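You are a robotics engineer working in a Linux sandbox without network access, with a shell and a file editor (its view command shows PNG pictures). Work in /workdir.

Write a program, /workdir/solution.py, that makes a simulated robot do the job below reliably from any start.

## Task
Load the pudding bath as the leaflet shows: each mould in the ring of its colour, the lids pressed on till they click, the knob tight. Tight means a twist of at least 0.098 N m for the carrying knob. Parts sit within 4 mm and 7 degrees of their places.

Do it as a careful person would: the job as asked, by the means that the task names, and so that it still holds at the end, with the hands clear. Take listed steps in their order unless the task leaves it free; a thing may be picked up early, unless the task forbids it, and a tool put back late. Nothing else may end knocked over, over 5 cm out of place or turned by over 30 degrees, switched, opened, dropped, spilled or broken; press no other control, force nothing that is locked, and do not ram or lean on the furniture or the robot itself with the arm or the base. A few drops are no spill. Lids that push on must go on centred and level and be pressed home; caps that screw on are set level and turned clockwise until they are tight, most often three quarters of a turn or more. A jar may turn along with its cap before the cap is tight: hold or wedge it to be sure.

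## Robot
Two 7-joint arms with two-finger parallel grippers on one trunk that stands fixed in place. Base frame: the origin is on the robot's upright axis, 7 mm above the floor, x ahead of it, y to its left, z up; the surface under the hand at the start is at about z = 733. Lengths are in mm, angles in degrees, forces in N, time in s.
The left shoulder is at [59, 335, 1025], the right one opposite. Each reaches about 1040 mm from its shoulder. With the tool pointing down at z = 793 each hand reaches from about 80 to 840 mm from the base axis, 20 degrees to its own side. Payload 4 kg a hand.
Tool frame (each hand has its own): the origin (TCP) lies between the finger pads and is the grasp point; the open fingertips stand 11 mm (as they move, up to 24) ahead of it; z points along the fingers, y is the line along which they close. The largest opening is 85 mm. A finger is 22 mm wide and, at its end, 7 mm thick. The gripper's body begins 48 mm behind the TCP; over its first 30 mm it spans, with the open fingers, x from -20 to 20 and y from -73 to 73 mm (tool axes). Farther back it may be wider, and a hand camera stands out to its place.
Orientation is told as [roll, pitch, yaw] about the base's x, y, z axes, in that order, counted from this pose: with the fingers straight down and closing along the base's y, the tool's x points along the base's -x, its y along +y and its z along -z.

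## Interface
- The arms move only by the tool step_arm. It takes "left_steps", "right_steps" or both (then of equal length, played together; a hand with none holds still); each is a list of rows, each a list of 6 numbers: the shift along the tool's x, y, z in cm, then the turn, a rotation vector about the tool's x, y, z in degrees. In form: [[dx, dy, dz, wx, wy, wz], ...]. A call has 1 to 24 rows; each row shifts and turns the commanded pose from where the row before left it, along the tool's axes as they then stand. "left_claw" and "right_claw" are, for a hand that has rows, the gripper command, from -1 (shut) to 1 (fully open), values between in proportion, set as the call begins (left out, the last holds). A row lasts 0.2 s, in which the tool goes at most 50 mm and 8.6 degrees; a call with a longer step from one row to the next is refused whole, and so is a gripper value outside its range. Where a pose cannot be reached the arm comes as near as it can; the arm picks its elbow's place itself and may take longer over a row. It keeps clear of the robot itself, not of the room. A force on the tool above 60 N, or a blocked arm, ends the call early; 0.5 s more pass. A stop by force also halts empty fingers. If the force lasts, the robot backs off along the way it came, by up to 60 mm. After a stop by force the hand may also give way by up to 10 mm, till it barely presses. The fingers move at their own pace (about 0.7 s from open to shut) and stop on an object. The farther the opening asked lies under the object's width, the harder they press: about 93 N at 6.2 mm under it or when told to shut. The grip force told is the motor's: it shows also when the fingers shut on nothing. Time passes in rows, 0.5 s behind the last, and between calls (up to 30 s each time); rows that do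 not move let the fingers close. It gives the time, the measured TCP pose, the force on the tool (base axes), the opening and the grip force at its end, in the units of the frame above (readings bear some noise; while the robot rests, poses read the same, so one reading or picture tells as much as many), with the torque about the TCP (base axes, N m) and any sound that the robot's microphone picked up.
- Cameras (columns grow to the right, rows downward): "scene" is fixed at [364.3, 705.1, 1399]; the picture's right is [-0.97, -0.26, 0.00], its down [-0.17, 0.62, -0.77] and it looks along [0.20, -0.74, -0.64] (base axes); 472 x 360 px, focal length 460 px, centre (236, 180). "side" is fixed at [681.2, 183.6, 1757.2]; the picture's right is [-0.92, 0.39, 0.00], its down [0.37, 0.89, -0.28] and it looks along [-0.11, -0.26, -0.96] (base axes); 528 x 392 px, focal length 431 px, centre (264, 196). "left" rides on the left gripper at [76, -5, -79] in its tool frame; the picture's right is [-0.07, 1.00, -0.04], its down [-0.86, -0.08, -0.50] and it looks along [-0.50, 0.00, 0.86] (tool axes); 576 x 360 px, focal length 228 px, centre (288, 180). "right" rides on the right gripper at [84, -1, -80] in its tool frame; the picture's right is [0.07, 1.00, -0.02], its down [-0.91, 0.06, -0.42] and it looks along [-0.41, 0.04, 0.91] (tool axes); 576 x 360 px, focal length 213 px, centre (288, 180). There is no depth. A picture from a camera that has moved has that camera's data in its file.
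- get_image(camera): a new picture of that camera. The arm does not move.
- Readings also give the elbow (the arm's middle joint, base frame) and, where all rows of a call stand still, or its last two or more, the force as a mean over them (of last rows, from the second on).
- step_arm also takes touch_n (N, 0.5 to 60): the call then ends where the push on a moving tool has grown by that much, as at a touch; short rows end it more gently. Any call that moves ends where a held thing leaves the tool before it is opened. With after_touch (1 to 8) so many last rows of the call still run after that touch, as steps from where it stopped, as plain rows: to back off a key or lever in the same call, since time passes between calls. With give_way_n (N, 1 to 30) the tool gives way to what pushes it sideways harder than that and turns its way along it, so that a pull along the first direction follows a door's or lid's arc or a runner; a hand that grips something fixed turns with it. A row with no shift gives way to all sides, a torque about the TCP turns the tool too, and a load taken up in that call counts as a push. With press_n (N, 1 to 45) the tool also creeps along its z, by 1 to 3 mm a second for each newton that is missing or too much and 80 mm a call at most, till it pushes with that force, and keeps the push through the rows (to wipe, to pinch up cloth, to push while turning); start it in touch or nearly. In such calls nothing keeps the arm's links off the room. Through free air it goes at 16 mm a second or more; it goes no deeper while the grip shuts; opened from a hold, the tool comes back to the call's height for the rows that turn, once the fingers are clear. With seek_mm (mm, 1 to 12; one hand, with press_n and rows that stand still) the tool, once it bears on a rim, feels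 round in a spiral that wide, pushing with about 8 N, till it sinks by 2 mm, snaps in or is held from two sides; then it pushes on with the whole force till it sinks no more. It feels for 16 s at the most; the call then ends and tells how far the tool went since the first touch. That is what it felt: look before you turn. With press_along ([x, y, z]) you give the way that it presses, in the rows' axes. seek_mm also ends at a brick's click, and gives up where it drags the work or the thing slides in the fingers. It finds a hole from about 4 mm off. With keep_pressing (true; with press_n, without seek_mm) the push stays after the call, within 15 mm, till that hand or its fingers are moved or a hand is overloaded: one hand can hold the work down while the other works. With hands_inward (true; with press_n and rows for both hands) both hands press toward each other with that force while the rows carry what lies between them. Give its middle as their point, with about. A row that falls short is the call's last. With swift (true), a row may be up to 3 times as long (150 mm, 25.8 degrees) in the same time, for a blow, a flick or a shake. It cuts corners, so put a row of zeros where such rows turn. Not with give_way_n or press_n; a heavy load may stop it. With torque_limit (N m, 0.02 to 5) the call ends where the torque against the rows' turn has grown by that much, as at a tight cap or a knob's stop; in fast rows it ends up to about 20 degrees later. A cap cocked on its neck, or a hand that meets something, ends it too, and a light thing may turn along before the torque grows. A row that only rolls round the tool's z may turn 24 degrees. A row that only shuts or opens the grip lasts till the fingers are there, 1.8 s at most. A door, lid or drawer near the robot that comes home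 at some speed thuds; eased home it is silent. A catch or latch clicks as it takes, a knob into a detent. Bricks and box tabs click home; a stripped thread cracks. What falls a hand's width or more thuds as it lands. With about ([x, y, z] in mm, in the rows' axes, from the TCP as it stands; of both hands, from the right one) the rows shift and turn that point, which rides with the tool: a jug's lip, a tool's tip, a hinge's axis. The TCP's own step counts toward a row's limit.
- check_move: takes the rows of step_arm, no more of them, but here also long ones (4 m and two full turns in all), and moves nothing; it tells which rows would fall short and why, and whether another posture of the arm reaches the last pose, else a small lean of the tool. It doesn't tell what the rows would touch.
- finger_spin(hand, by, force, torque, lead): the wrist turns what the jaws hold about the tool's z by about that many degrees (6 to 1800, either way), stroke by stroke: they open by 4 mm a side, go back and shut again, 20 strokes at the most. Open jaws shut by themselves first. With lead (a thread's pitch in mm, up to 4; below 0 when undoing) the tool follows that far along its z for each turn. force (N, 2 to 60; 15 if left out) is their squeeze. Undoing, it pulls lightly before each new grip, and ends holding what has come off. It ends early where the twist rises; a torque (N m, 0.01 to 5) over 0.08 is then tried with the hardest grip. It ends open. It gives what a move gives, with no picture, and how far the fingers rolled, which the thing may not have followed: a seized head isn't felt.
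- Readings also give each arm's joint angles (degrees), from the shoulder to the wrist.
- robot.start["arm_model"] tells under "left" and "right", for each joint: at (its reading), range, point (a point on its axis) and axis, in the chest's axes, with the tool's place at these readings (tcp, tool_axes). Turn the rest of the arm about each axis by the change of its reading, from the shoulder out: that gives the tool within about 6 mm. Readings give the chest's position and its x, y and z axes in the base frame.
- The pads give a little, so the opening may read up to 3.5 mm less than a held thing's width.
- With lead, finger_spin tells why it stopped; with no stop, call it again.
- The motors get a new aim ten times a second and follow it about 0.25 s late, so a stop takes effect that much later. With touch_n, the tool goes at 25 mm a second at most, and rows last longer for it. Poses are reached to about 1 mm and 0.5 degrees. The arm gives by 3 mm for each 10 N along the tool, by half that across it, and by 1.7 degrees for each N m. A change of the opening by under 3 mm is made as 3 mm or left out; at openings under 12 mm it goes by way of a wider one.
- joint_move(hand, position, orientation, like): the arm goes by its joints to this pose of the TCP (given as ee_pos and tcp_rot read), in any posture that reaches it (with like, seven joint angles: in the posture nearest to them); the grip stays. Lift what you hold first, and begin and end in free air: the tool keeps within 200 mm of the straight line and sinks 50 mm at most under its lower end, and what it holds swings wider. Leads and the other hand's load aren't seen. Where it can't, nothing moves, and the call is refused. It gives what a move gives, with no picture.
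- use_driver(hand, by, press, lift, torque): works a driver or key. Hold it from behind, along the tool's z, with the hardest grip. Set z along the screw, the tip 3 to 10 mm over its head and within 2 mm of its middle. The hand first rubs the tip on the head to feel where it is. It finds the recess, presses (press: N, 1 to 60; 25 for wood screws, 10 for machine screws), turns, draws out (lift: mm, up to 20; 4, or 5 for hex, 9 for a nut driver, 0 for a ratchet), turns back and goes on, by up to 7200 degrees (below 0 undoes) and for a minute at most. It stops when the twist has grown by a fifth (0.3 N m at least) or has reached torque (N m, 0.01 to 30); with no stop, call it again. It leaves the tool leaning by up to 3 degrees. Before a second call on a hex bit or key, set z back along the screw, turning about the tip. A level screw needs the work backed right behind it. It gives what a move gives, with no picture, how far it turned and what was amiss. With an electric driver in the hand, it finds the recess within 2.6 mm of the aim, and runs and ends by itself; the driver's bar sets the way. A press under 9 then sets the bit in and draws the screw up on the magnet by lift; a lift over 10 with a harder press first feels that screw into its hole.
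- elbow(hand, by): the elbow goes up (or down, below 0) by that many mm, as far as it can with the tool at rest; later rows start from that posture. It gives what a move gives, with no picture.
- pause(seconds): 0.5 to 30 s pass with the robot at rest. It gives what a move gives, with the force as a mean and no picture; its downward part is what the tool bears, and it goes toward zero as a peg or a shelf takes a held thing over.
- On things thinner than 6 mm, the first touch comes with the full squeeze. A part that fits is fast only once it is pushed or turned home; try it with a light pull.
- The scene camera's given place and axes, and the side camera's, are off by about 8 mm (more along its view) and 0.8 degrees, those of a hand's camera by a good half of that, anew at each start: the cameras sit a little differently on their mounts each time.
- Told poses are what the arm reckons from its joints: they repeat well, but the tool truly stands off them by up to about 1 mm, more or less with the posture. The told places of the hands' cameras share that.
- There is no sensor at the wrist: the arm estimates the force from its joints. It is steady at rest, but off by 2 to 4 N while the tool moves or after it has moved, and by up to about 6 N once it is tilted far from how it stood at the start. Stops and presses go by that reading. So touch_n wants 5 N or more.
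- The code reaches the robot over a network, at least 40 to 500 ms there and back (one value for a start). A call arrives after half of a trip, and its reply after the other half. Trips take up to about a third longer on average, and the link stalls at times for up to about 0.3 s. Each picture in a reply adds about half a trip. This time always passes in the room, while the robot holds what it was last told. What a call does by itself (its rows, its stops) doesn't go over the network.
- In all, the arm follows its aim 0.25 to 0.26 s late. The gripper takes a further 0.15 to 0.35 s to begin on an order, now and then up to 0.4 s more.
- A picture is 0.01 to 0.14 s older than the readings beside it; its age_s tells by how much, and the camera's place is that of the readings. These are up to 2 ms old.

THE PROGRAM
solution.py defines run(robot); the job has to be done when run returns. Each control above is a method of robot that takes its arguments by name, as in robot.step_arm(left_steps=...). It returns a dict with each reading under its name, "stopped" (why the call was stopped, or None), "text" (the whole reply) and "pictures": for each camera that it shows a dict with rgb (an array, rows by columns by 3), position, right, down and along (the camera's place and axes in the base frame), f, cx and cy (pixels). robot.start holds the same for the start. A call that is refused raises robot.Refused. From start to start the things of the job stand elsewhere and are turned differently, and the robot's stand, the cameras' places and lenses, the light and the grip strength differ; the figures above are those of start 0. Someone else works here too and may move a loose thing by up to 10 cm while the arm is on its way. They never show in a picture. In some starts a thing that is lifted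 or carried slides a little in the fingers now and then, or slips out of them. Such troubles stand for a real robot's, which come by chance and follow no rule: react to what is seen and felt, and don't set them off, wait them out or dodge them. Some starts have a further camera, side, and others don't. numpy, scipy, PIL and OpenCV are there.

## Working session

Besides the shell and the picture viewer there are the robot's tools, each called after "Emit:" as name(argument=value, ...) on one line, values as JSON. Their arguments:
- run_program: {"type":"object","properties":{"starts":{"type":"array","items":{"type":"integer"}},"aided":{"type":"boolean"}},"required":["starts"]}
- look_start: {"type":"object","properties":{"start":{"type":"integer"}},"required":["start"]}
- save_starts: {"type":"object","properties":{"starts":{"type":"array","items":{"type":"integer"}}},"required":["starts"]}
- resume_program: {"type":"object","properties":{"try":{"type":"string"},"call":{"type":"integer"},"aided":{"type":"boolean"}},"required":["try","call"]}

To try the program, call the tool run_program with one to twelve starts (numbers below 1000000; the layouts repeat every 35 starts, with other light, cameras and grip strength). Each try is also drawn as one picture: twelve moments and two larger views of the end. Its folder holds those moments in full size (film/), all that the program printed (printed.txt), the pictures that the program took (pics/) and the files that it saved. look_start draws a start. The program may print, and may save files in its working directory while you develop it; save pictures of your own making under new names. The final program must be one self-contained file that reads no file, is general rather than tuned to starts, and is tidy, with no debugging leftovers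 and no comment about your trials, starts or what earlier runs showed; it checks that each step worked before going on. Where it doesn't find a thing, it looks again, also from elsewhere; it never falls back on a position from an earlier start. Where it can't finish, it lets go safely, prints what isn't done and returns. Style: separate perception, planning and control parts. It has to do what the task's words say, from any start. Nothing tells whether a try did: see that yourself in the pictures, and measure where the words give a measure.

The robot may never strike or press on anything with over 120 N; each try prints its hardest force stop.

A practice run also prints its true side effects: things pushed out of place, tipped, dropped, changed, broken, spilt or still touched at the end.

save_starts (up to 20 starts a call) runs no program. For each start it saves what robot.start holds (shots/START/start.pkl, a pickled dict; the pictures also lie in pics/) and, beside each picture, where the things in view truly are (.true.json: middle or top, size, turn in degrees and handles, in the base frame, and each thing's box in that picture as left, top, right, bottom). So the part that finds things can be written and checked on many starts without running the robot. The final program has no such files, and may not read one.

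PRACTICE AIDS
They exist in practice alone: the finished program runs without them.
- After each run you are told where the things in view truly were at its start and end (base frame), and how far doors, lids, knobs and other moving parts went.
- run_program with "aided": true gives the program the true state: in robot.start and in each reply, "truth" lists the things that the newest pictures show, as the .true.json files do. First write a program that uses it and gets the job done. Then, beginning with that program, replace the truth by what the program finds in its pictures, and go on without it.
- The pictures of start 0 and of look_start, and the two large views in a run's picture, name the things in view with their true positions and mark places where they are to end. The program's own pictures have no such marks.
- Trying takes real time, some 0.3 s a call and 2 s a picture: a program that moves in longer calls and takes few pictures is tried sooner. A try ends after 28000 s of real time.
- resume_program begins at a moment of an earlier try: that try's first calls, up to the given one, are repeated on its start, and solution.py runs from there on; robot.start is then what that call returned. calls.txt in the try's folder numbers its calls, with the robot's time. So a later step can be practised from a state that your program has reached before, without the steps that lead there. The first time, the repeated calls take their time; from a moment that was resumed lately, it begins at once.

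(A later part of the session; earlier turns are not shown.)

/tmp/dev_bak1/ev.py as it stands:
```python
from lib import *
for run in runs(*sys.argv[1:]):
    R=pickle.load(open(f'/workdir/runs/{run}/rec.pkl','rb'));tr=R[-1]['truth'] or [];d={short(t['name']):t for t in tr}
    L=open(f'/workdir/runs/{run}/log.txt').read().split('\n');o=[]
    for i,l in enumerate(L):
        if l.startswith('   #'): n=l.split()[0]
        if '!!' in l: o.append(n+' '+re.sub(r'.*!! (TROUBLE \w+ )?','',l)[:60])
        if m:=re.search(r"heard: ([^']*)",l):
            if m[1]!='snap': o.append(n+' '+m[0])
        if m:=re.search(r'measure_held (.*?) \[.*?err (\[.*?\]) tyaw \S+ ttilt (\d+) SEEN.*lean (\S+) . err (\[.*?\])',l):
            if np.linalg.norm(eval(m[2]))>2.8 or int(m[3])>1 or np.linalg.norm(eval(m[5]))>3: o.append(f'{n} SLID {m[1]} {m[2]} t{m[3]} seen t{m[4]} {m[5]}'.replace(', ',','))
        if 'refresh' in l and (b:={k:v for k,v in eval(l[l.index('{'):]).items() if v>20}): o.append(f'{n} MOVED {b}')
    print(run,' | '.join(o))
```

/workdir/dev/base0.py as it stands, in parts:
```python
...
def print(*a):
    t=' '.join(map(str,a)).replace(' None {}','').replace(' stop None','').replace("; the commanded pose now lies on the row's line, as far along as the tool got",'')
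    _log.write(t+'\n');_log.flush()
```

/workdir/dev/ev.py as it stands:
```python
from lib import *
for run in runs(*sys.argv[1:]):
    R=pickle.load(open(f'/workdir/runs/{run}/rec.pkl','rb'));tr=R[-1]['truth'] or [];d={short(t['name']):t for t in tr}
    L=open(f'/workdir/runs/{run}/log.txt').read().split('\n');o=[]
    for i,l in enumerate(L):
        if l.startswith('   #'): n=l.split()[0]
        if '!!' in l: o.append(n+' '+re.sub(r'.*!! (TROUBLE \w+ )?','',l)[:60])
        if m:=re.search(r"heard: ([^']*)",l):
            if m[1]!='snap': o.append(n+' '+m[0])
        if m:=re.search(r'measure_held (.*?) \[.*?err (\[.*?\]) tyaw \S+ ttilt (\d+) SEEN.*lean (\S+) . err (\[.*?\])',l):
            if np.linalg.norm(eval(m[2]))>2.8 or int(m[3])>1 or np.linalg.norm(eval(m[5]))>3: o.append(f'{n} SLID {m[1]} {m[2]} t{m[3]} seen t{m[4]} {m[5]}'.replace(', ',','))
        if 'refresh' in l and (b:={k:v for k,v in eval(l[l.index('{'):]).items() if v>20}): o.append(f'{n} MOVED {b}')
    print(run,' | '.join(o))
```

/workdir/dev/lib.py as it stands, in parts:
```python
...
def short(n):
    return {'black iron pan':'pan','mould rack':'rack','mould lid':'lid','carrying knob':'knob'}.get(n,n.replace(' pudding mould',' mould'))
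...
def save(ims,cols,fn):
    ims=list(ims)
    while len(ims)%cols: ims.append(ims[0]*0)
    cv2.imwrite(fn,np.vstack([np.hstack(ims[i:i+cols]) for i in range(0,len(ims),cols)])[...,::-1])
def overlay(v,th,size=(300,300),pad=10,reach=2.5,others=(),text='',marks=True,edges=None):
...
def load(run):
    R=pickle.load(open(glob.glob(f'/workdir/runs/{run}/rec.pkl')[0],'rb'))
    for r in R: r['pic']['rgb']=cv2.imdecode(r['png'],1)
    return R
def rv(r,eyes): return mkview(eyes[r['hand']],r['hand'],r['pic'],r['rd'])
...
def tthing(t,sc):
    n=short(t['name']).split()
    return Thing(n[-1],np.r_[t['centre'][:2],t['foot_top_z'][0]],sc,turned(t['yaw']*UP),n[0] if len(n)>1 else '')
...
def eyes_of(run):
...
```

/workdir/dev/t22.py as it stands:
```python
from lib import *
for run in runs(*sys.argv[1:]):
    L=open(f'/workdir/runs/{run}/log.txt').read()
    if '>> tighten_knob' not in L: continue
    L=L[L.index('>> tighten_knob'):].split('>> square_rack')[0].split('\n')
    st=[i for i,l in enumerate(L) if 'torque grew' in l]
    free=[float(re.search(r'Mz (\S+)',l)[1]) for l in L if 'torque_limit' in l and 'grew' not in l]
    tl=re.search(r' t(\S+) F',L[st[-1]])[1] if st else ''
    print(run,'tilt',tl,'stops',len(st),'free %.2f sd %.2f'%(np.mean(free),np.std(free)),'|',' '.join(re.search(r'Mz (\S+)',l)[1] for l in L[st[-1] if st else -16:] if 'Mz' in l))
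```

Emit:
run_program(starts=[70,71,72,73,74,75,76,77,54,49], aided=true)

```text
start 70: the program ran to its end; ended at 1233 s after 545 calls; force stops 0; side effects: none; picture: runs/025_start70/film.png
truly, at the start (base frame, mm): black iron pan middle [628.0, 10.0, 752.0], turned -79.0 degrees; mould rack middle [752.0, -40.0, 778.0], turned 95.0 degrees; red pudding mould middle [581.0, -268.0, 756.0], turned -68.0 degrees; yellow pudding mould middle [433.0, -20.0, 756.0], turned -83.0 degrees; green pudding mould middle [399.0, 92.0, 756.0], turned 169.0 degrees; blue pudding mould middle [509.0, 135.0, 756.0], turned -50.0 degrees; mould lid middle [527.0, 289.0, 745.0], turned -3.0 degrees; mould lid middle [657.0, 248.0, 745.0], turned 160.0 degrees; mould lid middle [540.0, -86.0, 745.0], turned 82.0 degrees; mould lid middle [511.0, -168.0, 745.0], turned 150.0 degrees; carrying knob middle [806.0, -259.0, 746.0], turned -172.0 degrees; lime pick middle [587.0, -363.0, 768.0], turned -57.0 degrees; lime pick middle [635.0, -331.0, 768.0], turned -57.0 degrees; lime pick middle [682.0, -300.0, 768.0], turned -57.0 degrees; tasting spoon middle [616.0, -407.0, 781.0], turned -57.0 degrees; tasting spoon middle [664.0, -376.0, 781.0], turned -57.0 degrees
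truly, at the end (base frame, mm): black iron pan middle [628.0, 10.0, 752.0], turned -79.0 degrees; mould rack middle [628.0, 10.0, 784.0], turned -80.0 degrees; red pudding mould middle [607.0, 119.0, 768.0], turned -26.0 degrees; yellow pudding mould middle [619.0, 56.0, 768.0], turned -84.0 degrees; green pudding mould middle [636.0, -36.0, 768.0], turned 165.0 degrees; blue pudding mould middle [648.0, -99.0, 768.0], turned -40.0 degrees; mould lid middle [648.0, -99.0, 798.0], turned -32.0 degrees; mould lid middle [607.0, 119.0, 798.0], turned 147.0 degrees; mould lid middle [619.0, 56.0, 798.0], turned 81.0 degrees; mould lid middle [636.0, -36.0, 798.0], turned 180.0 degrees; carrying knob middle [628.0, 10.0, 831.0], turned 29.0 degrees; lime pick middle [587.0, -363.0, 768.0], turned -57.0 degrees; orange pudding pot middle [514.0, -510.0, 757.0], turned -81.0 degrees; tasting spoon middle [616.0, -407.0, 781.0], turned -57.0 degrees; lime pick middle [635.0, -331.0, 768.0], turned -57.0 degrees; tasting spoon middle [664.0, -376.0, 781.0], turned -57.0 degrees
Mishap: the fingers did not get hold of the lid.
The pudding bath is loaded.
calls 545 pics 99 cpu 66

start 71: the program ran to its end; ended at 937 s after 492 calls; force stops 0; side effects: none; picture: runs/025_start71/film.png
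truly, at the start (base frame, mm): black iron pan middle [650.0, -138.0, 753.0], turned -88.0 degrees; mould rack middle [769.0, -222.0, 780.0], turned -97.0 degrees; red pudding mould middle [547.0, -156.0, 758.0], turned -1.0 degrees; yellow pudding mould middle [753.0, 67.0, 758.0], turned 178.0 degrees; green pudding mould middle [478.0, -224.0, 758.0], turned -93.0 degrees; blue pudding mould middle [480.0, -402.0, 758.0], turned 151.0 degrees; mould lid middle [455.0, 85.0, 747.0], turned -6.0 degrees; mould lid middle [535.0, -288.0, 747.0], turned 176.0 degrees; mould lid middle [645.0, -368.0, 747.0], turned -97.0 degrees; mould lid middle [841.0, -399.0, 747.0], turned 18.0 degrees; carrying knob middle [581.0, 99.0, 747.0], turned 101.0 degrees; lime pick middle [535.0, -468.0, 767.0], turned -98.0 degrees; tasting spoon middle [529.0, -518.0, 780.0], turned -99.0 degrees; lime pick middle [589.0, -476.0, 767.0], turned -98.0 degrees; tasting spoon middle [582.0, -526.0, 780.0], turned -99.0 degrees; lime pick middle [642.0, -484.0, 767.0], turned -98.0 degrees
truly, at the end (base frame, mm): black iron pan middle [650.0, -138.0, 753.0], turned -88.0 degrees; mould rack middle [649.0, -138.0, 786.0], turned -89.0 degrees; red pudding mould middle [647.0, -27.0, 770.0], turned 7.0 degrees; yellow pudding mould middle [648.0, -91.0, 770.0], turned -179.0 degrees; green pudding mould middle [651.0, -185.0, 770.0], turned -81.0 degrees; blue pudding mould middle [651.0, -249.0, 770.0], turned 118.0 degrees; mould lid middle [647.0, -26.0, 801.0], turned -8.0 degrees; mould lid middle [648.0, -91.0, 800.0], turned -153.0 degrees; mould lid middle [651.0, -185.0, 800.0], turned -54.0 degrees; mould lid middle [651.0, -249.0, 800.0], turned 26.0 degrees; carrying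 knob middle [649.0, -138.0, 833.0], turned -55.0 degrees; lime pick middle [535.0, -468.0, 767.0], turned -98.0 degrees; tasting spoon middle [529.0, -518.0, 780.0], turned -99.0 degrees; lime pick middle [589.0, -476.0, 767.0], turned -98.0 degrees; tasting spoon middle [582.0, -526.0, 780.0], turned -99.0 degrees; spoon caddy middle [586.0, -498.0, 744.0], turned -99.0 degrees
The pudding bath is loaded.
calls 492 pics 74 cpu 33

start 72: the program ran to its end; ended at 856 s after 546 calls; force stops 0; side effects: none; picture: runs/025_start72/film.png
truly, at the start (base frame, mm): black iron pan middle [594.0, 108.0, 766.0], turned -85.0 degrees; mould rack middle [752.0, 146.0, 792.0], turned -84.0 degrees; red pudding mould middle [503.0, 57.0, 770.0], turned 2.0 degrees; yellow pudding mould middle [507.0, -29.0, 770.0], turned 164.0 degrees; green pudding mould middle [371.0, 290.0, 770.0], turned -5.0 degrees; blue pudding mould middle [430.0, 195.0, 770.0], turned 115.0 degrees; mould lid middle [733.0, 375.0, 759.0], turned 93.0 degrees; mould lid middle [550.0, 361.0, 759.0], turned -67.0 degrees; mould lid middle [526.0, -186.0, 759.0], turned 106.0 degrees; mould lid middle [703.0, -110.0, 759.0], turned 53.0 degrees; carrying knob middle [859.0, -116.0, 760.0], turned -39.0 degrees; lime pick middle [648.0, -235.0, 782.0], turned -82.0 degrees; lime pick middle [704.0, -227.0, 782.0], turned -82.0 degrees; tasting spoon middle [656.0, -288.0, 795.0], turned -82.0 degrees; tasting spoon middle [712.0, -280.0, 795.0], turned -82.0 degrees; lime pick middle [761.0, -219.0, 782.0], turned -82.0 degrees
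truly, at the end (base frame, mm): black iron pan middle [594.0, 108.0, 766.0], turned -85.0 degrees; mould rack middle [602.0, 102.0, 808.0], turned -86.0 degrees; red pudding mould middle [594.0, 212.0, 792.0], turned 19.0 degrees; yellow pudding mould middle [600.0, 149.0, 792.0], turned 169.0 degrees; green pudding mould middle [607.0, 56.0, 792.0], turned -32.0 degrees; blue pudding mould middle [610.0, -6.0, 792.0], turned 93.0 degrees; mould lid middle [600.0, 149.0, 822.0], turned 127.0 degrees; mould lid middle [594.0, 212.0, 822.0], turned -80.0 degrees; mould lid middle [610.0, -6.0, 822.0], turned 108.0 degrees; mould lid middle [607.0, 56.0, 822.0], turned 79.0 degrees; carrying knob middle [859.0, -116.0, 760.0], turned -39.0 degrees; orange pudding pot middle [568.0, -380.0, 772.0], turned -27.0 degrees; pink pudding pot middle [568.0, -545.0, 772.0], turned -29.0 degrees; tasting spoon middle [656.0, -288.0, 795.0], turned -82.0 degrees; lime pick middle [648.0, -235.0, 782.0], turned -82.0 degrees; tasting spoon middle [712.0, -280.0, 795.0], turned -82.0 degrees
Mishap: the knob found nothing to rest on.
Mishap: the pan is not where it should be.
Mishap: the pan is not where it should be.
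Mishap: the pan is not where it should be.
Mishap: the pan is not where it should be.
Mishap: the pan is not where it should be.
Mishap: the pan is not where it should be.
Mishap: the pan is not where it should be.
Not done: knob onto the post; knob tight; rack square in the pan.
calls 546 pics 188 cpu 69

start 73: the program ran to its end; ended at 1014 s after 448 calls; force stops 0; side effects: none; picture: runs/025_start73/film.png
truly, at the start (base frame, mm): black iron pan middle [698.0, 3.0, 771.0], turned -90.0 degrees; mould rack middle [838.0, -49.0, 801.0], turned -79.0 degrees; red pudding mould middle [533.0, -187.0, 776.0], turned -176.0 degrees; yellow pudding mould middle [545.0, 78.0, 776.0], turned -77.0 degrees; green pudding mould middle [496.0, -105.0, 776.0], turned -21.0 degrees; blue pudding mould middle [553.0, 160.0, 776.0], turned 118.0 degrees; mould lid middle [782.0, 275.0, 763.0], turned -169.0 degrees; mould lid middle [641.0, 231.0, 763.0], turned 90.0 degrees; mould lid middle [601.0, -86.0, 763.0], turned -50.0 degrees; mould lid middle [748.0, -258.0, 763.0], turned -31.0 degrees; carrying knob middle [662.0, -289.0, 764.0], turned -116.0 degrees; lime pick middle [647.0, -376.0, 783.0], turned -80.0 degrees; lime pick middle [699.0, -368.0, 783.0], turned -80.0 degrees; tasting spoon middle [709.0, -419.0, 796.0], turned -80.0 degrees; spoon caddy middle [704.0, -391.0, 759.0], turned -80.0 degrees; lime pick middle [754.0, -358.0, 783.0], turned -80.0 degrees
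truly, at the end (base frame, mm): black iron pan middle [697.0, 3.0, 771.0], turned -90.0 degrees; mould rack middle [697.0, 2.0, 807.0], turned -91.0 degrees; red pudding mould middle [698.0, 127.0, 790.0], turned -156.0 degrees; yellow pudding mould middle [699.0, 55.0, 790.0], turned -81.0 degrees; green pudding mould middle [697.0, -50.0, 790.0], turned -8.0 degrees; blue pudding mould middle [695.0, -122.0, 790.0], turned 116.0 degrees; mould lid middle [695.0, -122.0, 823.0], turned 168.0 degrees; mould lid middle [698.0, 127.0, 823.0], turned 80.0 degrees; mould lid middle [699.0, 55.0, 823.0], turned -45.0 degrees; mould lid middle [697.0, -50.0, 823.0], turned 41.0 degrees; carrying knob middle [697.0, 2.0, 860.0], turned 62.0 degrees; lime pick middle [647.0, -376.0, 783.0], turned -80.0 degrees; lime pick middle [699.0, -368.0, 783.0], turned -80.0 degrees; tasting spoon middle [709.0, -419.0, 796.0], turned -80.0 degrees; orange pudding pot middle [665.0, -551.0, 776.0], turned -107.0 degrees; spoon caddy middle [704.0, -391.0, 759.0], turned -80.0 degrees
The pudding bath is loaded.
calls 448 pics 75 cpu 39

start 74: the program ran to its end; ended at 936 s after 477 calls; force stops 0; side effects: none; picture: runs/025_start74/film.png
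truly, at the start (base frame, mm): black iron pan middle [670.0, -91.0, 768.0], turned -91.0 degrees; mould rack middle [774.0, -56.0, 797.0], turned -90.0 degrees; red pudding mould middle [525.0, -119.0, 773.0], turned 145.0 degrees; yellow pudding mould middle [517.0, -251.0, 773.0], turned 85.0 degrees; green pudding mould middle [526.0, -30.0, 773.0], turned -1.0 degrees; blue pudding mould middle [405.0, -63.0, 773.0], turned 159.0 degrees; mould lid middle [437.0, 107.0, 761.0], turned -33.0 degrees; mould lid middle [784.0, 164.0, 761.0], turned -180.0 degrees; mould lid middle [784.0, -282.0, 761.0], turned -17.0 degrees; mould lid middle [821.0, -378.0, 761.0], turned 46.0 degrees; carrying knob middle [693.0, -350.0, 761.0], turned -6.0 degrees; lime pick middle [609.0, -438.0, 780.0], turned -86.0 degrees; tasting spoon middle [613.0, -488.0, 793.0], turned -86.0 degrees; lime pick middle [663.0, -435.0, 780.0], turned -86.0 degrees; tasting spoon middle [667.0, -485.0, 793.0], turned -86.0 degrees; lime pick middle [717.0, -432.0, 780.0], turned -86.0 degrees
truly, at the end (base frame, mm): black iron pan middle [670.0, -91.0, 768.0], turned -91.0 degrees; mould rack middle [670.0, -91.0, 803.0], turned -92.0 degrees; red pudding mould middle [673.0, 28.0, 786.0], turned 158.0 degrees; yellow pudding mould middle [672.0, -40.0, 786.0], turned 120.0 degrees; green pudding mould middle [669.0, -141.0, 786.0], turned 5.0 degrees; blue pudding mould middle [668.0, -210.0, 786.0], turned 159.0 degrees; mould lid middle [668.0, -210.0, 818.0], turned -73.0 degrees; mould lid middle [673.0, 28.0, 818.0], turned 143.0 degrees; mould lid middle [672.0, -40.0, 818.0], turned 50.0 degrees; mould lid middle [669.0, -141.0, 818.0], turned 102.0 degrees; carrying knob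 middle [670.0, -91.0, 854.0], turned 43.0 degrees; lime pick middle [609.0, -438.0, 780.0], turned -86.0 degrees; tasting spoon middle [613.0, -488.0, 793.0], turned -86.0 degrees; lime pick middle [663.0, -435.0, 780.0], turned -86.0 degrees; orange pudding pot middle [567.0, -601.0, 774.0], turned -53.0 degrees; tasting spoon middle [667.0, -485.0, 793.0], turned -86.0 degrees
The pudding bath is loaded.
calls 477 pics 75 cpu 39

start 75: the program ran to its end; ended at 761 s after 396 calls; force stops 0; side effects: none; picture: runs/025_start75/film.png
truly, at the start (base frame, mm): black iron pan middle [683.0, 43.0, 757.0], turned -97.0 degrees; mould rack middle [789.0, 8.0, 784.0], turned -99.0 degrees; red pudding mould middle [448.0, 19.0, 762.0], turned -11.0 degrees; yellow pudding mould middle [584.0, 50.0, 762.0], turned 91.0 degrees; green pudding mould middle [672.0, -184.0, 762.0], turned 72.0 degrees; blue pudding mould middle [564.0, -159.0, 762.0], turned 28.0 degrees; mould lid middle [431.0, 199.0, 750.0], turned 1.0 degrees; mould lid middle [562.0, 207.0, 750.0], turned 75.0 degrees; mould lid middle [471.0, -73.0, 750.0], turned 139.0 degrees; mould lid middle [588.0, -234.0, 750.0], turned -109.0 degrees; carrying knob middle [590.0, -39.0, 751.0], turned -8.0 degrees; lime pick middle [587.0, -339.0, 772.0], turned -96.0 degrees; tasting spoon middle [583.0, -390.0, 785.0], turned -96.0 degrees; lime pick middle [642.0, -344.0, 772.0], turned -96.0 degrees; tasting spoon middle [638.0, -396.0, 785.0], turned -96.0 degrees; lime pick middle [697.0, -350.0, 772.0], turned -96.0 degrees
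truly, at the end (base frame, mm): black iron pan middle [683.0, 43.0, 757.0], turned -97.0 degrees; mould rack middle [683.0, 43.0, 790.0], turned -97.0 degrees; red pudding mould middle [695.0, 153.0, 774.0], turned 12.0 degrees; yellow pudding mould middle [689.0, 90.0, 774.0], turned 69.0 degrees; green pudding mould middle [677.0, -4.0, 774.0], turned 91.0 degrees; blue pudding mould middle [671.0, -67.0, 774.0], turned 41.0 degrees; mould lid middle [671.0, -67.0, 804.0], turned -25.0 degrees; mould lid middle [695.0, 153.0, 804.0], turned 69.0 degrees; mould lid middle [689.0, 90.0, 804.0], turned 138.0 degrees; mould lid middle [677.0, -4.0, 804.0], turned -80.0 degrees; carrying knob middle [683.0, 43.0, 837.0], turned 4.0 degrees; orange pudding pot middle [478.0, -504.0, 765.0], turned -115.0 degrees; spoon caddy middle [641.0, -367.0, 748.0], turned -96.0 degrees; pink pudding pot middle [488.0, -666.0, 765.0], turned -111.0 degrees; lime pick middle [697.0, -350.0, 772.0], turned -96.0 degrees; tasting board middle [637.0, -638.0, 748.0], turned -94.0 degrees
The pudding bath is loaded.
calls 396 pics 75 cpu 43

start 76: the program ran to its end; ended at 1704 s after 908 calls; force stops 0; side effects: none; picture: runs/025_start76/film.png
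truly, at the start (base frame, mm): black iron pan middle [641.0, 24.0, 760.0], turned -80.0 degrees; mould rack middle [757.0, 21.0, 786.0], turned -85.0 degrees; red pudding mould middle [445.0, 55.0, 764.0], turned 95.0 degrees; yellow pudding mould middle [629.0, 284.0, 764.0], turned 29.0 degrees; green pudding mould middle [493.0, -160.0, 764.0], turned -171.0 degrees; blue pudding mould middle [378.0, -68.0, 764.0], turned 70.0 degrees; mould lid middle [496.0, 169.0, 753.0], turned 94.0 degrees; mould lid middle [739.0, 217.0, 753.0], turned -153.0 degrees; mould lid middle [689.0, -205.0, 753.0], turned 146.0 degrees; mould lid middle [508.0, -90.0, 753.0], turned 34.0 degrees; carrying knob middle [529.0, 25.0, 754.0], turned 78.0 degrees; lime pick middle [573.0, -290.0, 774.0], turned -118.0 degrees; tasting spoon middle [548.0, -338.0, 787.0], turned -118.0 degrees; lime pick middle [621.0, -316.0, 774.0], turned -118.0 degrees; tasting spoon middle [596.0, -363.0, 787.0], turned -118.0 degrees; lime pick middle [669.0, -341.0, 774.0], turned -118.0 degrees
truly, at the end (base frame, mm): black iron pan middle [641.0, 24.0, 760.0], turned -80.0 degrees; mould rack middle [641.0, 23.0, 792.0], turned -81.0 degrees; red pudding mould middle [623.0, 133.0, 776.0], turned 101.0 degrees; yellow pudding mould middle [634.0, 70.0, 776.0], turned 2.0 degrees; green pudding mould middle [648.0, -22.0, 776.0], turned -145.0 degrees; blue pudding mould middle [659.0, -86.0, 776.0], turned 82.0 degrees; mould lid middle [623.0, 133.0, 806.0], turned 90.0 degrees; mould lid middle [634.0, 70.0, 806.0], turned -140.0 degrees; mould lid middle [659.0, -86.0, 806.0], turned 158.0 degrees; mould lid middle [648.0, -22.0, 806.0], turned 59.0 degrees; carrying knob middle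 [641.0, 23.0, 839.0], turned 63.0 degrees; orange pudding pot middle [453.0, -502.0, 769.0], turned -74.0 degrees; tasting spoon middle [548.0, -338.0, 787.0], turned -118.0 degrees; tasting spoon middle [596.0, -363.0, 787.0], turned -118.0 degrees; lime pick middle [573.0, -290.0, 774.0], turned -118.0 degrees; lime pick middle [621.0, -316.0, 774.0], turned -118.0 degrees
Mishap: the rack is not where it should be.
Mishap: the rack is not where it should be.
The pudding bath is loaded.
calls 908 pics 121 cpu 131

start 77: the program ran to its end; ended at 1195 s after 540 calls; force stops 0; side effects: none; picture: runs/025_start77/film.png
truly, at the start (base frame, mm): black iron pan middle [677.0, 49.0, 767.0], turned -99.0 degrees; mould rack middle [813.0, 30.0, 796.0], turned -90.0 degrees; red pudding mould middle [831.0, -242.0, 772.0], turned -89.0 degrees; yellow pudding mould middle [464.0, -35.0, 772.0], turned 122.0 degrees; green pudding mould middle [509.0, 167.0, 772.0], turned -149.0 degrees; blue pudding mould middle [527.0, 65.0, 772.0], turned -90.0 degrees; mould lid middle [763.0, -190.0, 759.0], turned 116.0 degrees; mould lid middle [777.0, 270.0, 759.0], turned -150.0 degrees; mould lid middle [532.0, -241.0, 759.0], turned -5.0 degrees; mould lid middle [510.0, -115.0, 759.0], turned -128.0 degrees; carrying knob middle [545.0, 272.0, 760.0], turned 148.0 degrees; tasting spoon middle [619.0, -317.0, 794.0], turned -120.0 degrees; lime pick middle [647.0, -268.0, 781.0], turned -120.0 degrees; tasting spoon middle [668.0, -345.0, 794.0], turned -120.0 degrees; lime pick middle [694.0, -299.0, 781.0], turned -120.0 degrees; spoon caddy middle [683.0, -320.0, 756.0], turned -120.0 degrees
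truly, at the end (base frame, mm): black iron pan middle [677.0, 49.0, 767.0], turned -99.0 degrees; mould rack middle [677.0, 50.0, 802.0], turned -100.0 degrees; red pudding mould middle [696.0, 169.0, 785.0], turned -30.0 degrees; yellow pudding mould middle [687.0, 100.0, 785.0], turned 122.0 degrees; green pudding mould middle [670.0, -1.0, 785.0], turned -179.0 degrees; blue pudding mould middle [657.0, -68.0, 785.0], turned -97.0 degrees; mould lid middle [670.0, -1.0, 818.0], turned 174.0 degrees; mould lid middle [696.0, 169.0, 818.0], turned -174.0 degrees; mould lid middle [657.0, -68.0, 818.0], turned -12.0 degrees; mould lid middle [687.0, 100.0, 818.0], turned -128.0 degrees; carrying knob middle [677.0, 50.0, 853.0], turned 115.0 degrees; tasting spoon middle [619.0, -317.0, 794.0], turned -120.0 degrees; tasting spoon middle [668.0, -345.0, 794.0], turned -120.0 degrees; lime pick middle [647.0, -268.0, 781.0], turned -120.0 degrees; lime pick middle [694.0, -299.0, 781.0], turned -120.0 degrees; pink pudding pot middle [562.0, -643.0, 773.0], turned -42.0 degrees
The pudding bath is loaded.
calls 540 pics 76 cpu 44

start 54: the program ran to its end; ended at 989 s after 495 calls; force stops 0; side effects: none; picture: runs/025_start54/film.png
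truly, at the start (base frame, mm): black iron pan middle [635.0, 24.0, 755.0], turned -92.0 degrees; mould rack middle [746.0, -74.0, 785.0], turned 86.0 degrees; red pudding mould middle [416.0, -174.0, 760.0], turned -78.0 degrees; yellow pudding mould middle [542.0, 5.0, 760.0], turned 134.0 degrees; green pudding mould middle [425.0, 213.0, 760.0], turned 83.0 degrees; blue pudding mould middle [470.0, 36.0, 760.0], turned -12.0 degrees; mould lid middle [687.0, 272.0, 748.0], turned -120.0 degrees; mould lid middle [769.0, 318.0, 748.0], turned 94.0 degrees; mould lid middle [814.0, -317.0, 748.0], turned -14.0 degrees; mould lid middle [569.0, -203.0, 748.0], turned 130.0 degrees; carrying knob middle [485.0, -77.0, 748.0], turned 162.0 degrees; lime pick middle [560.0, -328.0, 769.0], turned -82.0 degrees; lime pick middle [617.0, -320.0, 769.0], turned -82.0 degrees; tasting spoon middle [566.0, -381.0, 783.0], turned -82.0 degrees; lime pick middle [674.0, -312.0, 769.0], turned -82.0 degrees; tasting spoon middle [623.0, -374.0, 783.0], turned -82.0 degrees
truly, at the end (base frame, mm): black iron pan middle [634.0, 24.0, 755.0], turned -93.0 degrees; mould rack middle [635.0, 24.0, 791.0], turned -93.0 degrees; red pudding mould middle [641.0, 148.0, 774.0], turned -48.0 degrees; yellow pudding mould middle [638.0, 77.0, 774.0], turned 108.0 degrees; green pudding mould middle [631.0, -27.0, 774.0], turned 59.0 degrees; blue pudding mould middle [628.0, -98.0, 774.0], turned -11.0 degrees; mould lid middle [641.0, 148.0, 807.0], turned -130.0 degrees; mould lid middle [638.0, 77.0, 807.0], turned 59.0 degrees; mould lid middle [628.0, -98.0, 807.0], turned 7.0 degrees; mould lid middle [631.0, -27.0, 807.0], turned 148.0 degrees; carrying knob middle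 [635.0, 24.0, 844.0], turned -82.0 degrees; orange pudding pot middle [493.0, -445.0, 760.0], turned -125.0 degrees; tasting spoon middle [566.0, -381.0, 783.0], turned -82.0 degrees; lime pick middle [560.0, -328.0, 769.0], turned -82.0 degrees; tasting spoon middle [623.0, -374.0, 783.0], turned -82.0 degrees; lime pick middle [617.0, -320.0, 769.0], turned -82.0 degrees
The pudding bath is loaded.
calls 495 pics 77 cpu 43

start 49: the program ran to its end; ended at 929 s after 442 calls; force stops 0; side effects: none; picture: runs/025_start49/film.png
truly, at the start (base frame, mm): black iron pan middle [727.0, 64.0, 766.0], turned -85.0 degrees; mould rack middle [835.0, 43.0, 795.0], turned -87.0 degrees; red pudding mould middle [605.0, -51.0, 771.0], turned -79.0 degrees; yellow pudding mould middle [841.0, 251.0, 771.0], turned 138.0 degrees; green pudding mould middle [631.0, 17.0, 771.0], turned -97.0 degrees; blue pudding mould middle [588.0, 100.0, 771.0], turned 120.0 degrees; mould lid middle [559.0, 219.0, 759.0], turned 148.0 degrees; mould lid middle [736.0, 350.0, 759.0], turned -36.0 degrees; mould lid middle [514.0, -78.0, 759.0], turned -11.0 degrees; mould lid middle [612.0, -191.0, 759.0], turned -45.0 degrees; carrying knob middle [756.0, -202.0, 760.0], turned -147.0 degrees; lime pick middle [620.0, -285.0, 779.0], turned -96.0 degrees; tasting spoon middle [617.0, -335.0, 791.0], turned -96.0 degrees; lime pick middle [677.0, -291.0, 779.0], turned -96.0 degrees; tasting spoon middle [670.0, -341.0, 791.0], turned -96.0 degrees; spoon caddy middle [673.0, -313.0, 755.0], turned -96.0 degrees
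truly, at the end (base frame, mm): black iron pan middle [727.0, 64.0, 766.0], turned -85.0 degrees; mould rack middle [727.0, 63.0, 801.0], turned -86.0 degrees; red pudding mould middle [718.0, 184.0, 784.0], turned -24.0 degrees; yellow pudding mould middle [725.0, 114.0, 784.0], turned 99.0 degrees; green pudding mould middle [731.0, 12.0, 784.0], turned -124.0 degrees; blue pudding mould middle [736.0, -56.0, 784.0], turned 131.0 degrees; mould lid middle [718.0, 184.0, 817.0], turned 143.0 degrees; mould lid middle [725.0, 114.0, 817.0], turned -66.0 degrees; mould lid middle [731.0, 12.0, 817.0], turned -18.0 degrees; mould lid middle [736.0, -56.0, 817.0], turned -5.0 degrees; carrying knob middle [727.0, 63.0, 852.0], turned -154.0 degrees; orange pudding pot middle [555.0, -465.0, 772.0], turned -107.0 degrees; pink pudding pot middle [538.0, -548.0, 772.0], turned -45.0 degrees; tasting spoon middle [617.0, -335.0, 791.0], turned -96.0 degrees; lime pick middle [620.0, -285.0, 779.0], turned -96.0 degrees; tasting spoon middle [670.0, -341.0, 791.0], turned -96.0 degrees
The pudding bath is loaded.
calls 442 pics 75 cpu 40
```

```bash
cd /workdir/dev && python ev.py '025*' | cut -c1-420; awk '/>> seat_rack\/set_down/{f=1} f{print; if(++n>22) exit}' ../runs/025_start72/log.txt | cut -c1-175; python t22.py '025*' | cut -c1-190
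```

```text
025_start49 
025_start54 
025_start70 #94 SLID rack [0.3,-0.0,6.2] t0 seen t0.2 [0.3,-0.2,0.5] | #115 SLID red mould [1.8,1.6,3.8] t1 seen t0.8 [0.7,0.6,0.6] | #241 the fingers did not get hold of the lid
025_start71 #126 MOVED {'green mould': 82.6}
025_start72 #274 SLID knob [0.7,-0.0,-0.3] t0 seen t0.1 [-1.0,-1.1,-5.4] | #278 the knob found nothing to rest on | #322 NONE pan [594.3, 107.0, 747.2] yaw -85.6 lean 0.0 | err [0.3 | #322 NONE pan [594.3, 107.0, 747.2] yaw -93.6 lean 0.0 | err [0.3 | #322 NONE pan [594.3, 107.0, 747.2] yaw -77.6 lean 0.0 | err [0.3 | #322 NONE pan [594.3, 107.0, 747.2] yaw -101.6 lean 0.0 | err [0. | #322 NONE pan [594.3, 107.0, 747
025_start73 #222 SLID lid [1.3,0.1,0.9] t4 seen t0.3 [0.7,0.0,0.0] | #249 SLID lid [0.2,-0.6,-1.3] t2 seen t0.4 [-0.0,-0.4,1.9]
025_start74 
025_start75 
025_start76 #300 NONE rack [638.8, 24.0, 746.5] yaw -80.0 lean 0.0 | err [-2. | #300 the rack is not where it should be | #361 NONE rack [640.7, 23.1, 746.5] yaw -80.1 lean 0.0 | err [-0. | #361 the rack is not where it should be
025_start77 #62 SLID rack [0.8,0.9,-2.7] t0 seen t0.9 [1.2,0.9,-1.6] | #119 SLID yellow mould [0.3,1.7,-2.5] t0 seen t0.5 [1.2,0.7,-0.6] | #137 SLID green mould [-0.4,1.7,-3.6] t0 seen t0.3 [-0.3,1.9,-2.9] | #175 SLID lid [0.3,1.0,-2.7] t0 seen t0.2 [1.0,1.0,-2.1] | #209 SLID lid [-0.2,1.8,-2.5] t0 seen t0.3 [0.4,1.7,-1.9] | #307 SLID knob [0.6,1.2,-2.5] t0 seen t0.4 [1.6,1.2,-0.6]
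>> seat_rack/set_down:rack
   #61 t114 l x11 [593.6, 108.9, 868.2] h-60.8 t9.8 F [2.5, -0.7, -2.1] Mz 0.01 gap 14.80 35.50  
   #62 pic 25 left 
  = measure_held rack [594.2, 107.8, 803.0] yaw -85.4 lean 0.2 | err [0.2, -0.2, 1.0] tyaw -85 ttilt 0 SEEN  -85.5 lean 0.1 | err [0.2, 0.4, 0.8] tyaw -85 ttilt 0
   #63 t116 l x2 [593.6, 108.0, 862.8] h-60.8 t9.7 F [1.3, -1.1, -1.1] Mz 0.08 gap 14.80 36.20  
   #64 t117 l x4 [594.2, 107.6, 859.2] h-60.8 t9.7 F [0.8, -0.1, -1.1] Mz 0.08 gap 14.80 36.10 {'touch_n': 6.0} 
   #65 t119 l x4 [594.6, 108.6, 853.4] h-60.8 t9.7 F [1.8, -0.7, -1.5] Mz 0.03 gap 14.80 36.10 {'touch_n': 6.0} 
   #66 t122 l x15 [594.5, 107.7, 818.2] h-60.8 t9.7 F [1.3, 0.1, -0.6] Mz 0.13 gap 14.80 36.10 {'touch_n': 6.0} ['stopped in row 14 (left hand): the force on the tool changed 
   #67 t124 l x5 [594.1, 106.7, 818.3] h-60.8 t9.7 F [0.5, -0.4, -2.4] Mz 0.01 gap 14.80 35.50 {'touch_n': 6.0} ['stopped in row 4 (left hand): the force on the tool changed b
  = set_down 0.1
   #68 t125 l x2 [594.3, 107.6, 818.2] h-60.8 t9.7 F [0.6, -0.8, -0.2] Mz 0.01 gap 24.80 0.00  
   #69 t127 l x6 [593.8, 107.7, 880.7] h-60.8 t9.8 F [0.8, -1.9, 0.2] Mz 0.08 gap 24.80 0.10  
   #70 t130 l x11 [400.5, 400.4, 996.7] h-0.3 t0.0 F [1.2, -1.0, -0.1] Mz 0.03 gap 14.00 0.00  
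   #71 t134 r x16 [588.0, 112.3, 913.1] h-90.4 t0.2 F [-1.5, -0.5, 0.3] Mz 0.18 gap 14.00 0.00  
   #72 pic 26 right 
   #73 t137 r x11 [569.2, 119.0, 910.4] h-25.7 t14.0 F [-0.6, -0.2, 0.5] Mz 0.26 gap 14.00 0.10  
   #74 pic 27 right 
   #75 t141 r x11 [634.1, -54.4, 970.0] h39.8 t27.8 F [0.3, 1.1, 0.2] Mz 0.22 gap 14.00 0.10  
   #76 pic 28 right 
   #77 t143 r x7 [568.9, 87.2, 868.5] h39.8 t28.3 F [0.1, -0.5, 1.2] Mz 0.36 gap 14.00 0.00  
   #78 pic 29 right 
   #79 t146 r x7 [442.9, 176.6, 969.9] h39.2 t27.7 F [1.3, 0.1, 0.4] Mz 0.47 gap 14.00 0.00  
   #80 pic 30 right 
025_start49 tilt 9.1 stops 1 free 0.05 sd 0.06 | 0.10 0.03 -0.01 -0.09 0.20 0.51 0.01 0.00 -0.02
025_start54 tilt -0.6 stops 5 free 0.06 sd 0.06 | 0.05 0.15 0.00 0.00 0.17 0.14 0.06 0.25 0.31 0.45 0.05 0.05 0.02
025_start70 tilt 0.1 stops 2 free 0.01 sd 0.05 | 0.10 0.03 -0.03 -0.02 0.40 0.76 -0.04 -0.04 -0.03
025_start71 tilt -2.6 stops 5 free -0.01 sd 0.09 | -0.07 -0.11 -0.15 -0.23 0.09 0.44 -0.12 -0.12 -0.15
025_start73 tilt 10.1 stops 1 free 0.02 sd 0.06 | 0.14 0.07 -0.07 0.04 0.24 0.67 -0.03 -0.04 0.04
025_start74 tilt -0.8 stops 3 free 0.05 sd 0.06 | 0.01 0.08 0.09 0.08 0.24 0.83 0.06 0.07 0.01
025_start75 tilt  stops 0 free 0.04 sd 0.08 | 0.04 -0.09 0.09 0.20 0.33 -0.06 -0.06 -0.04 0.24 0.32 0.38 -0.01 0.01 -0.10
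025_start76 tilt 0.3 stops 17 free -0.13 sd 0.08 | 0.06 0.04 -0.13 -0.15 -0.12 -0.02 0.09 0.04 0.09 0.02 -0.02 0.02 0.05 0.07 0.07 0.07 0.32 -0.17 -0.17 -0.04
025_start77 tilt -1.5 stops 5 free 0.07 sd 0.06 | 0.14 0.12 -0.06 -0.07 0.31 0.55 0.17 0.17 0.17
```

```bash
cd /workdir/dev && cat > track.py <<'E'
from lib import *
# track.py run name : where the thing truly was, picture by picture
R=pickle.load(open(f'/workdir/runs/{sys.argv[1]}/rec.pkl','rb'));last=None
for i,r in enumerate(R):
    k=sorted((*t['centre'],t['tilt'])+((t['yaw'],) if sys.argv[2] in ('rack','pan','knob') else ()) for t in r['truth'] or [] if short(t['name'])==sys.argv[2])
    new=[x for x in k if last is None or all(np.abs(np.subtract(x,y)).max()>1 for y in last)]
    if new: print(i,'#%d'%r['n'],r['tag'][-40:],new);last=(last or [])*(sys.argv[2]=='lid')+new
E
python track.py 025_start72 rack; python track.py 025_start76 rack;  python track.py 025_start76 knob
```

```text
0 #5 survey [(752.0, 146.0, 792.0, 0, -84.0)]
25 #62 seat_rack/set_down:rack [(594.0, 108.0, 848.0, 0, -85.0)]
26 #72 seat_rack [(595.0, 106.0, 798.0, 0, -86.0)]
69 #288 survey [(602.0, 102.0, 808.0, 0, -86.0)]
0 #5 survey [(757.0, 21.0, 786.0, 0, -85.0)]
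25 #62 seat_rack/set_down:rack [(641.0, 24.0, 842.0, 0, -81.0)]
26 #72 seat_rack [(640.0, 23.0, 792.0, 0, -80.0)]
117 #880 tighten_knob [(641.0, 24.0, 792.0, 0, -82.0)]
0 #5 survey [(529.0, 25.0, 754.0, 0, 78.0)]
67 #300 set_knob/look_down_on [(595.0, 47.0, 868.0, 0, 80.0)]
68 #309 survey [(529.0, 24.0, 754.0, 0, 78.0)]
90 #361 set_knob/look_down_on [(595.0, 48.0, 869.0, 0, 80.0)]
91 #370 survey [(529.0, 24.0, 754.0, 0, 78.0)]
113 #422 set_knob/look_down_on [(595.0, 47.0, 869.0, 1, 79.0)]
114 #424 set_knob/set_down:knob [(639.0, 24.0, 869.0, 0, 79.0)]
115 #432 set_knob [(640.0, 24.0, 847.0, 0, 79.0)]
117 #880 tighten_knob [(641.0, 24.0, 839.0, 0, 63.0)]
```

```bash
cd /workdir/dev && awk '/>> set_knob\/look/{f=1} f{print; if(++n>24) exit}' ../runs/025_start72/log.txt | cut -c1-185; python - <<'E'
from lib import *
ims=[]
for run,idx in (('025_start72',(67,68)),('025_start76',(67,90,113))):
    R=load(run);eyes,s=eyes_of(run)
    for i in idx:
        r=R[i];v=rv(r,eyes);t=[t for t in r['truth'] if t['name']=='mould rack'][0];th=tthing(t,s)
        ims.append(overlay(v,th,(576,360),300,edges=lid_rims,text=f'{run} {i}'))
save(ims,2,'a.png')
E
```

```text
>> set_knob/look_down_on
   #270 t464 r x11 [726.5, -28.0, 881.2] h23.1 t23.9 F [1.2, -0.1, 0.2] Mz 0.31 gap 29.50 34.00  
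   #271 t467 r x10 [568.1, 84.2, 869.2] h39.8 t23.9 F [0.1, -0.8, -0.7] Mz 0.38 gap 29.50 34.30  
   #272 pic 67 right 
  = measure rack [596.8, 105.2, 752.2] yaw -85.6 lean 0.0 | err [0.8, -0.8, -0.8] tyaw -86 ttilt 0
>> set_knob/set_down:knob
   #273 t469 r x4 [591.6, 100.7, 894.8] h39.2 t24.3 F [0.8, 0.7, -0.4] Mz 0.34 gap 29.50 34.60  
   #274 pic 68 right 
  = measure_held knob [596.7, 105.0, 860.7] yaw 29.3 lean 0.1 | err [0.7, -0.0, -0.3] tyaw -10 ttilt 0 SEEN  29.3 lean 0.1 | err [-1.0, -1.1, -5.4] tyaw -10 ttilt 0
   #275 t470 r x2 [591.5, 100.7, 894.3] h39.2 t24.3 F [0.8, 0.7, -0.4] Mz 0.32 gap 29.50 34.10  
   #276 t472 r x4 [592.1, 101.4, 890.9] h39.8 t24.0 F [0.0, 0.8, -1.0] Mz 0.15 gap 29.50 34.20 {'touch_n': 6.0} 
   #277 t473 r x4 [592.3, 101.3, 885.5] h39.6 t24.1 F [-0.6, 0.4, 0.2] Mz 0.37 gap 29.50 33.60 {'touch_n': 6.0} 
   #278 t476 r x7 [591.9, 101.2, 873.1] h39.6 t24.1 F [-0.6, 0.2, 4.5] Mz 0.17 gap 29.50 34.30 {'touch_n': 6.0} 
!! TROUBLE set_down the knob found nothing to rest on
   #279 t480 r x20 [852.3, -118.2, 806.2] h9.8 t24.2 F [0.5, 0.4, 0.3] Mz 0.38 gap 29.50 34.30  
   #280 t482 r x6 [852.7, -117.3, 795.7] h9.8 t24.2 F [0.3, 0.2, -0.3] Mz 0.41 gap 29.50 34.70 {'touch_n': 6.0} 
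   #281 t484 r x14 [853.3, -117.1, 780.7] h9.8 t24.1 F [0.1, 0.6, 1.3] Mz 0.37 gap 29.50 34.50 {'touch_n': 6.0} ['stopped in row 8 (right hand): the force on the tool changed by as much
   #282 t486 r x10 [853.1, -117.3, 780.7] h9.8 t24.4 F [-0.1, 1.1, 1.5] Mz 0.34 gap 29.50 34.30 {'touch_n': 6.0} ['stopped in row 4 (right hand): the force on the tool changed by as muc
   #283 t488 r x2 [852.8, -117.4, 780.4] h9.8 t24.4 F [-0.3, 1.1, 0.7] Mz 0.37 gap 39.20 0.00  
   #284 t489 r x4 [852.8, -117.3, 805.0] h9.5 t24.2 F [0.1, -0.1, 0.1] Mz 0.22 gap 39.20 0.00  
   #285 t492 r x11 [843.9, -119.2, 944.9] h9.5 t24.2 F [0.2, 0.2, -0.2] Mz 0.19 gap 39.20 0.00  
>> survey
   #286 t496 r x15 [401.8, -403.4, 995.6] h0.3 t0.1 F [0.6, -0.1, -1.0] Mz 0.27 gap 14.00 0.00  
   #287 t498 l x9 [398.3, 119.5, 1004.2] h0.0 t10.2 F [0.4, 0.3, 0.0] Mz 0.06 gap 14.00 0.00  
   #288 pic 69 left 
```

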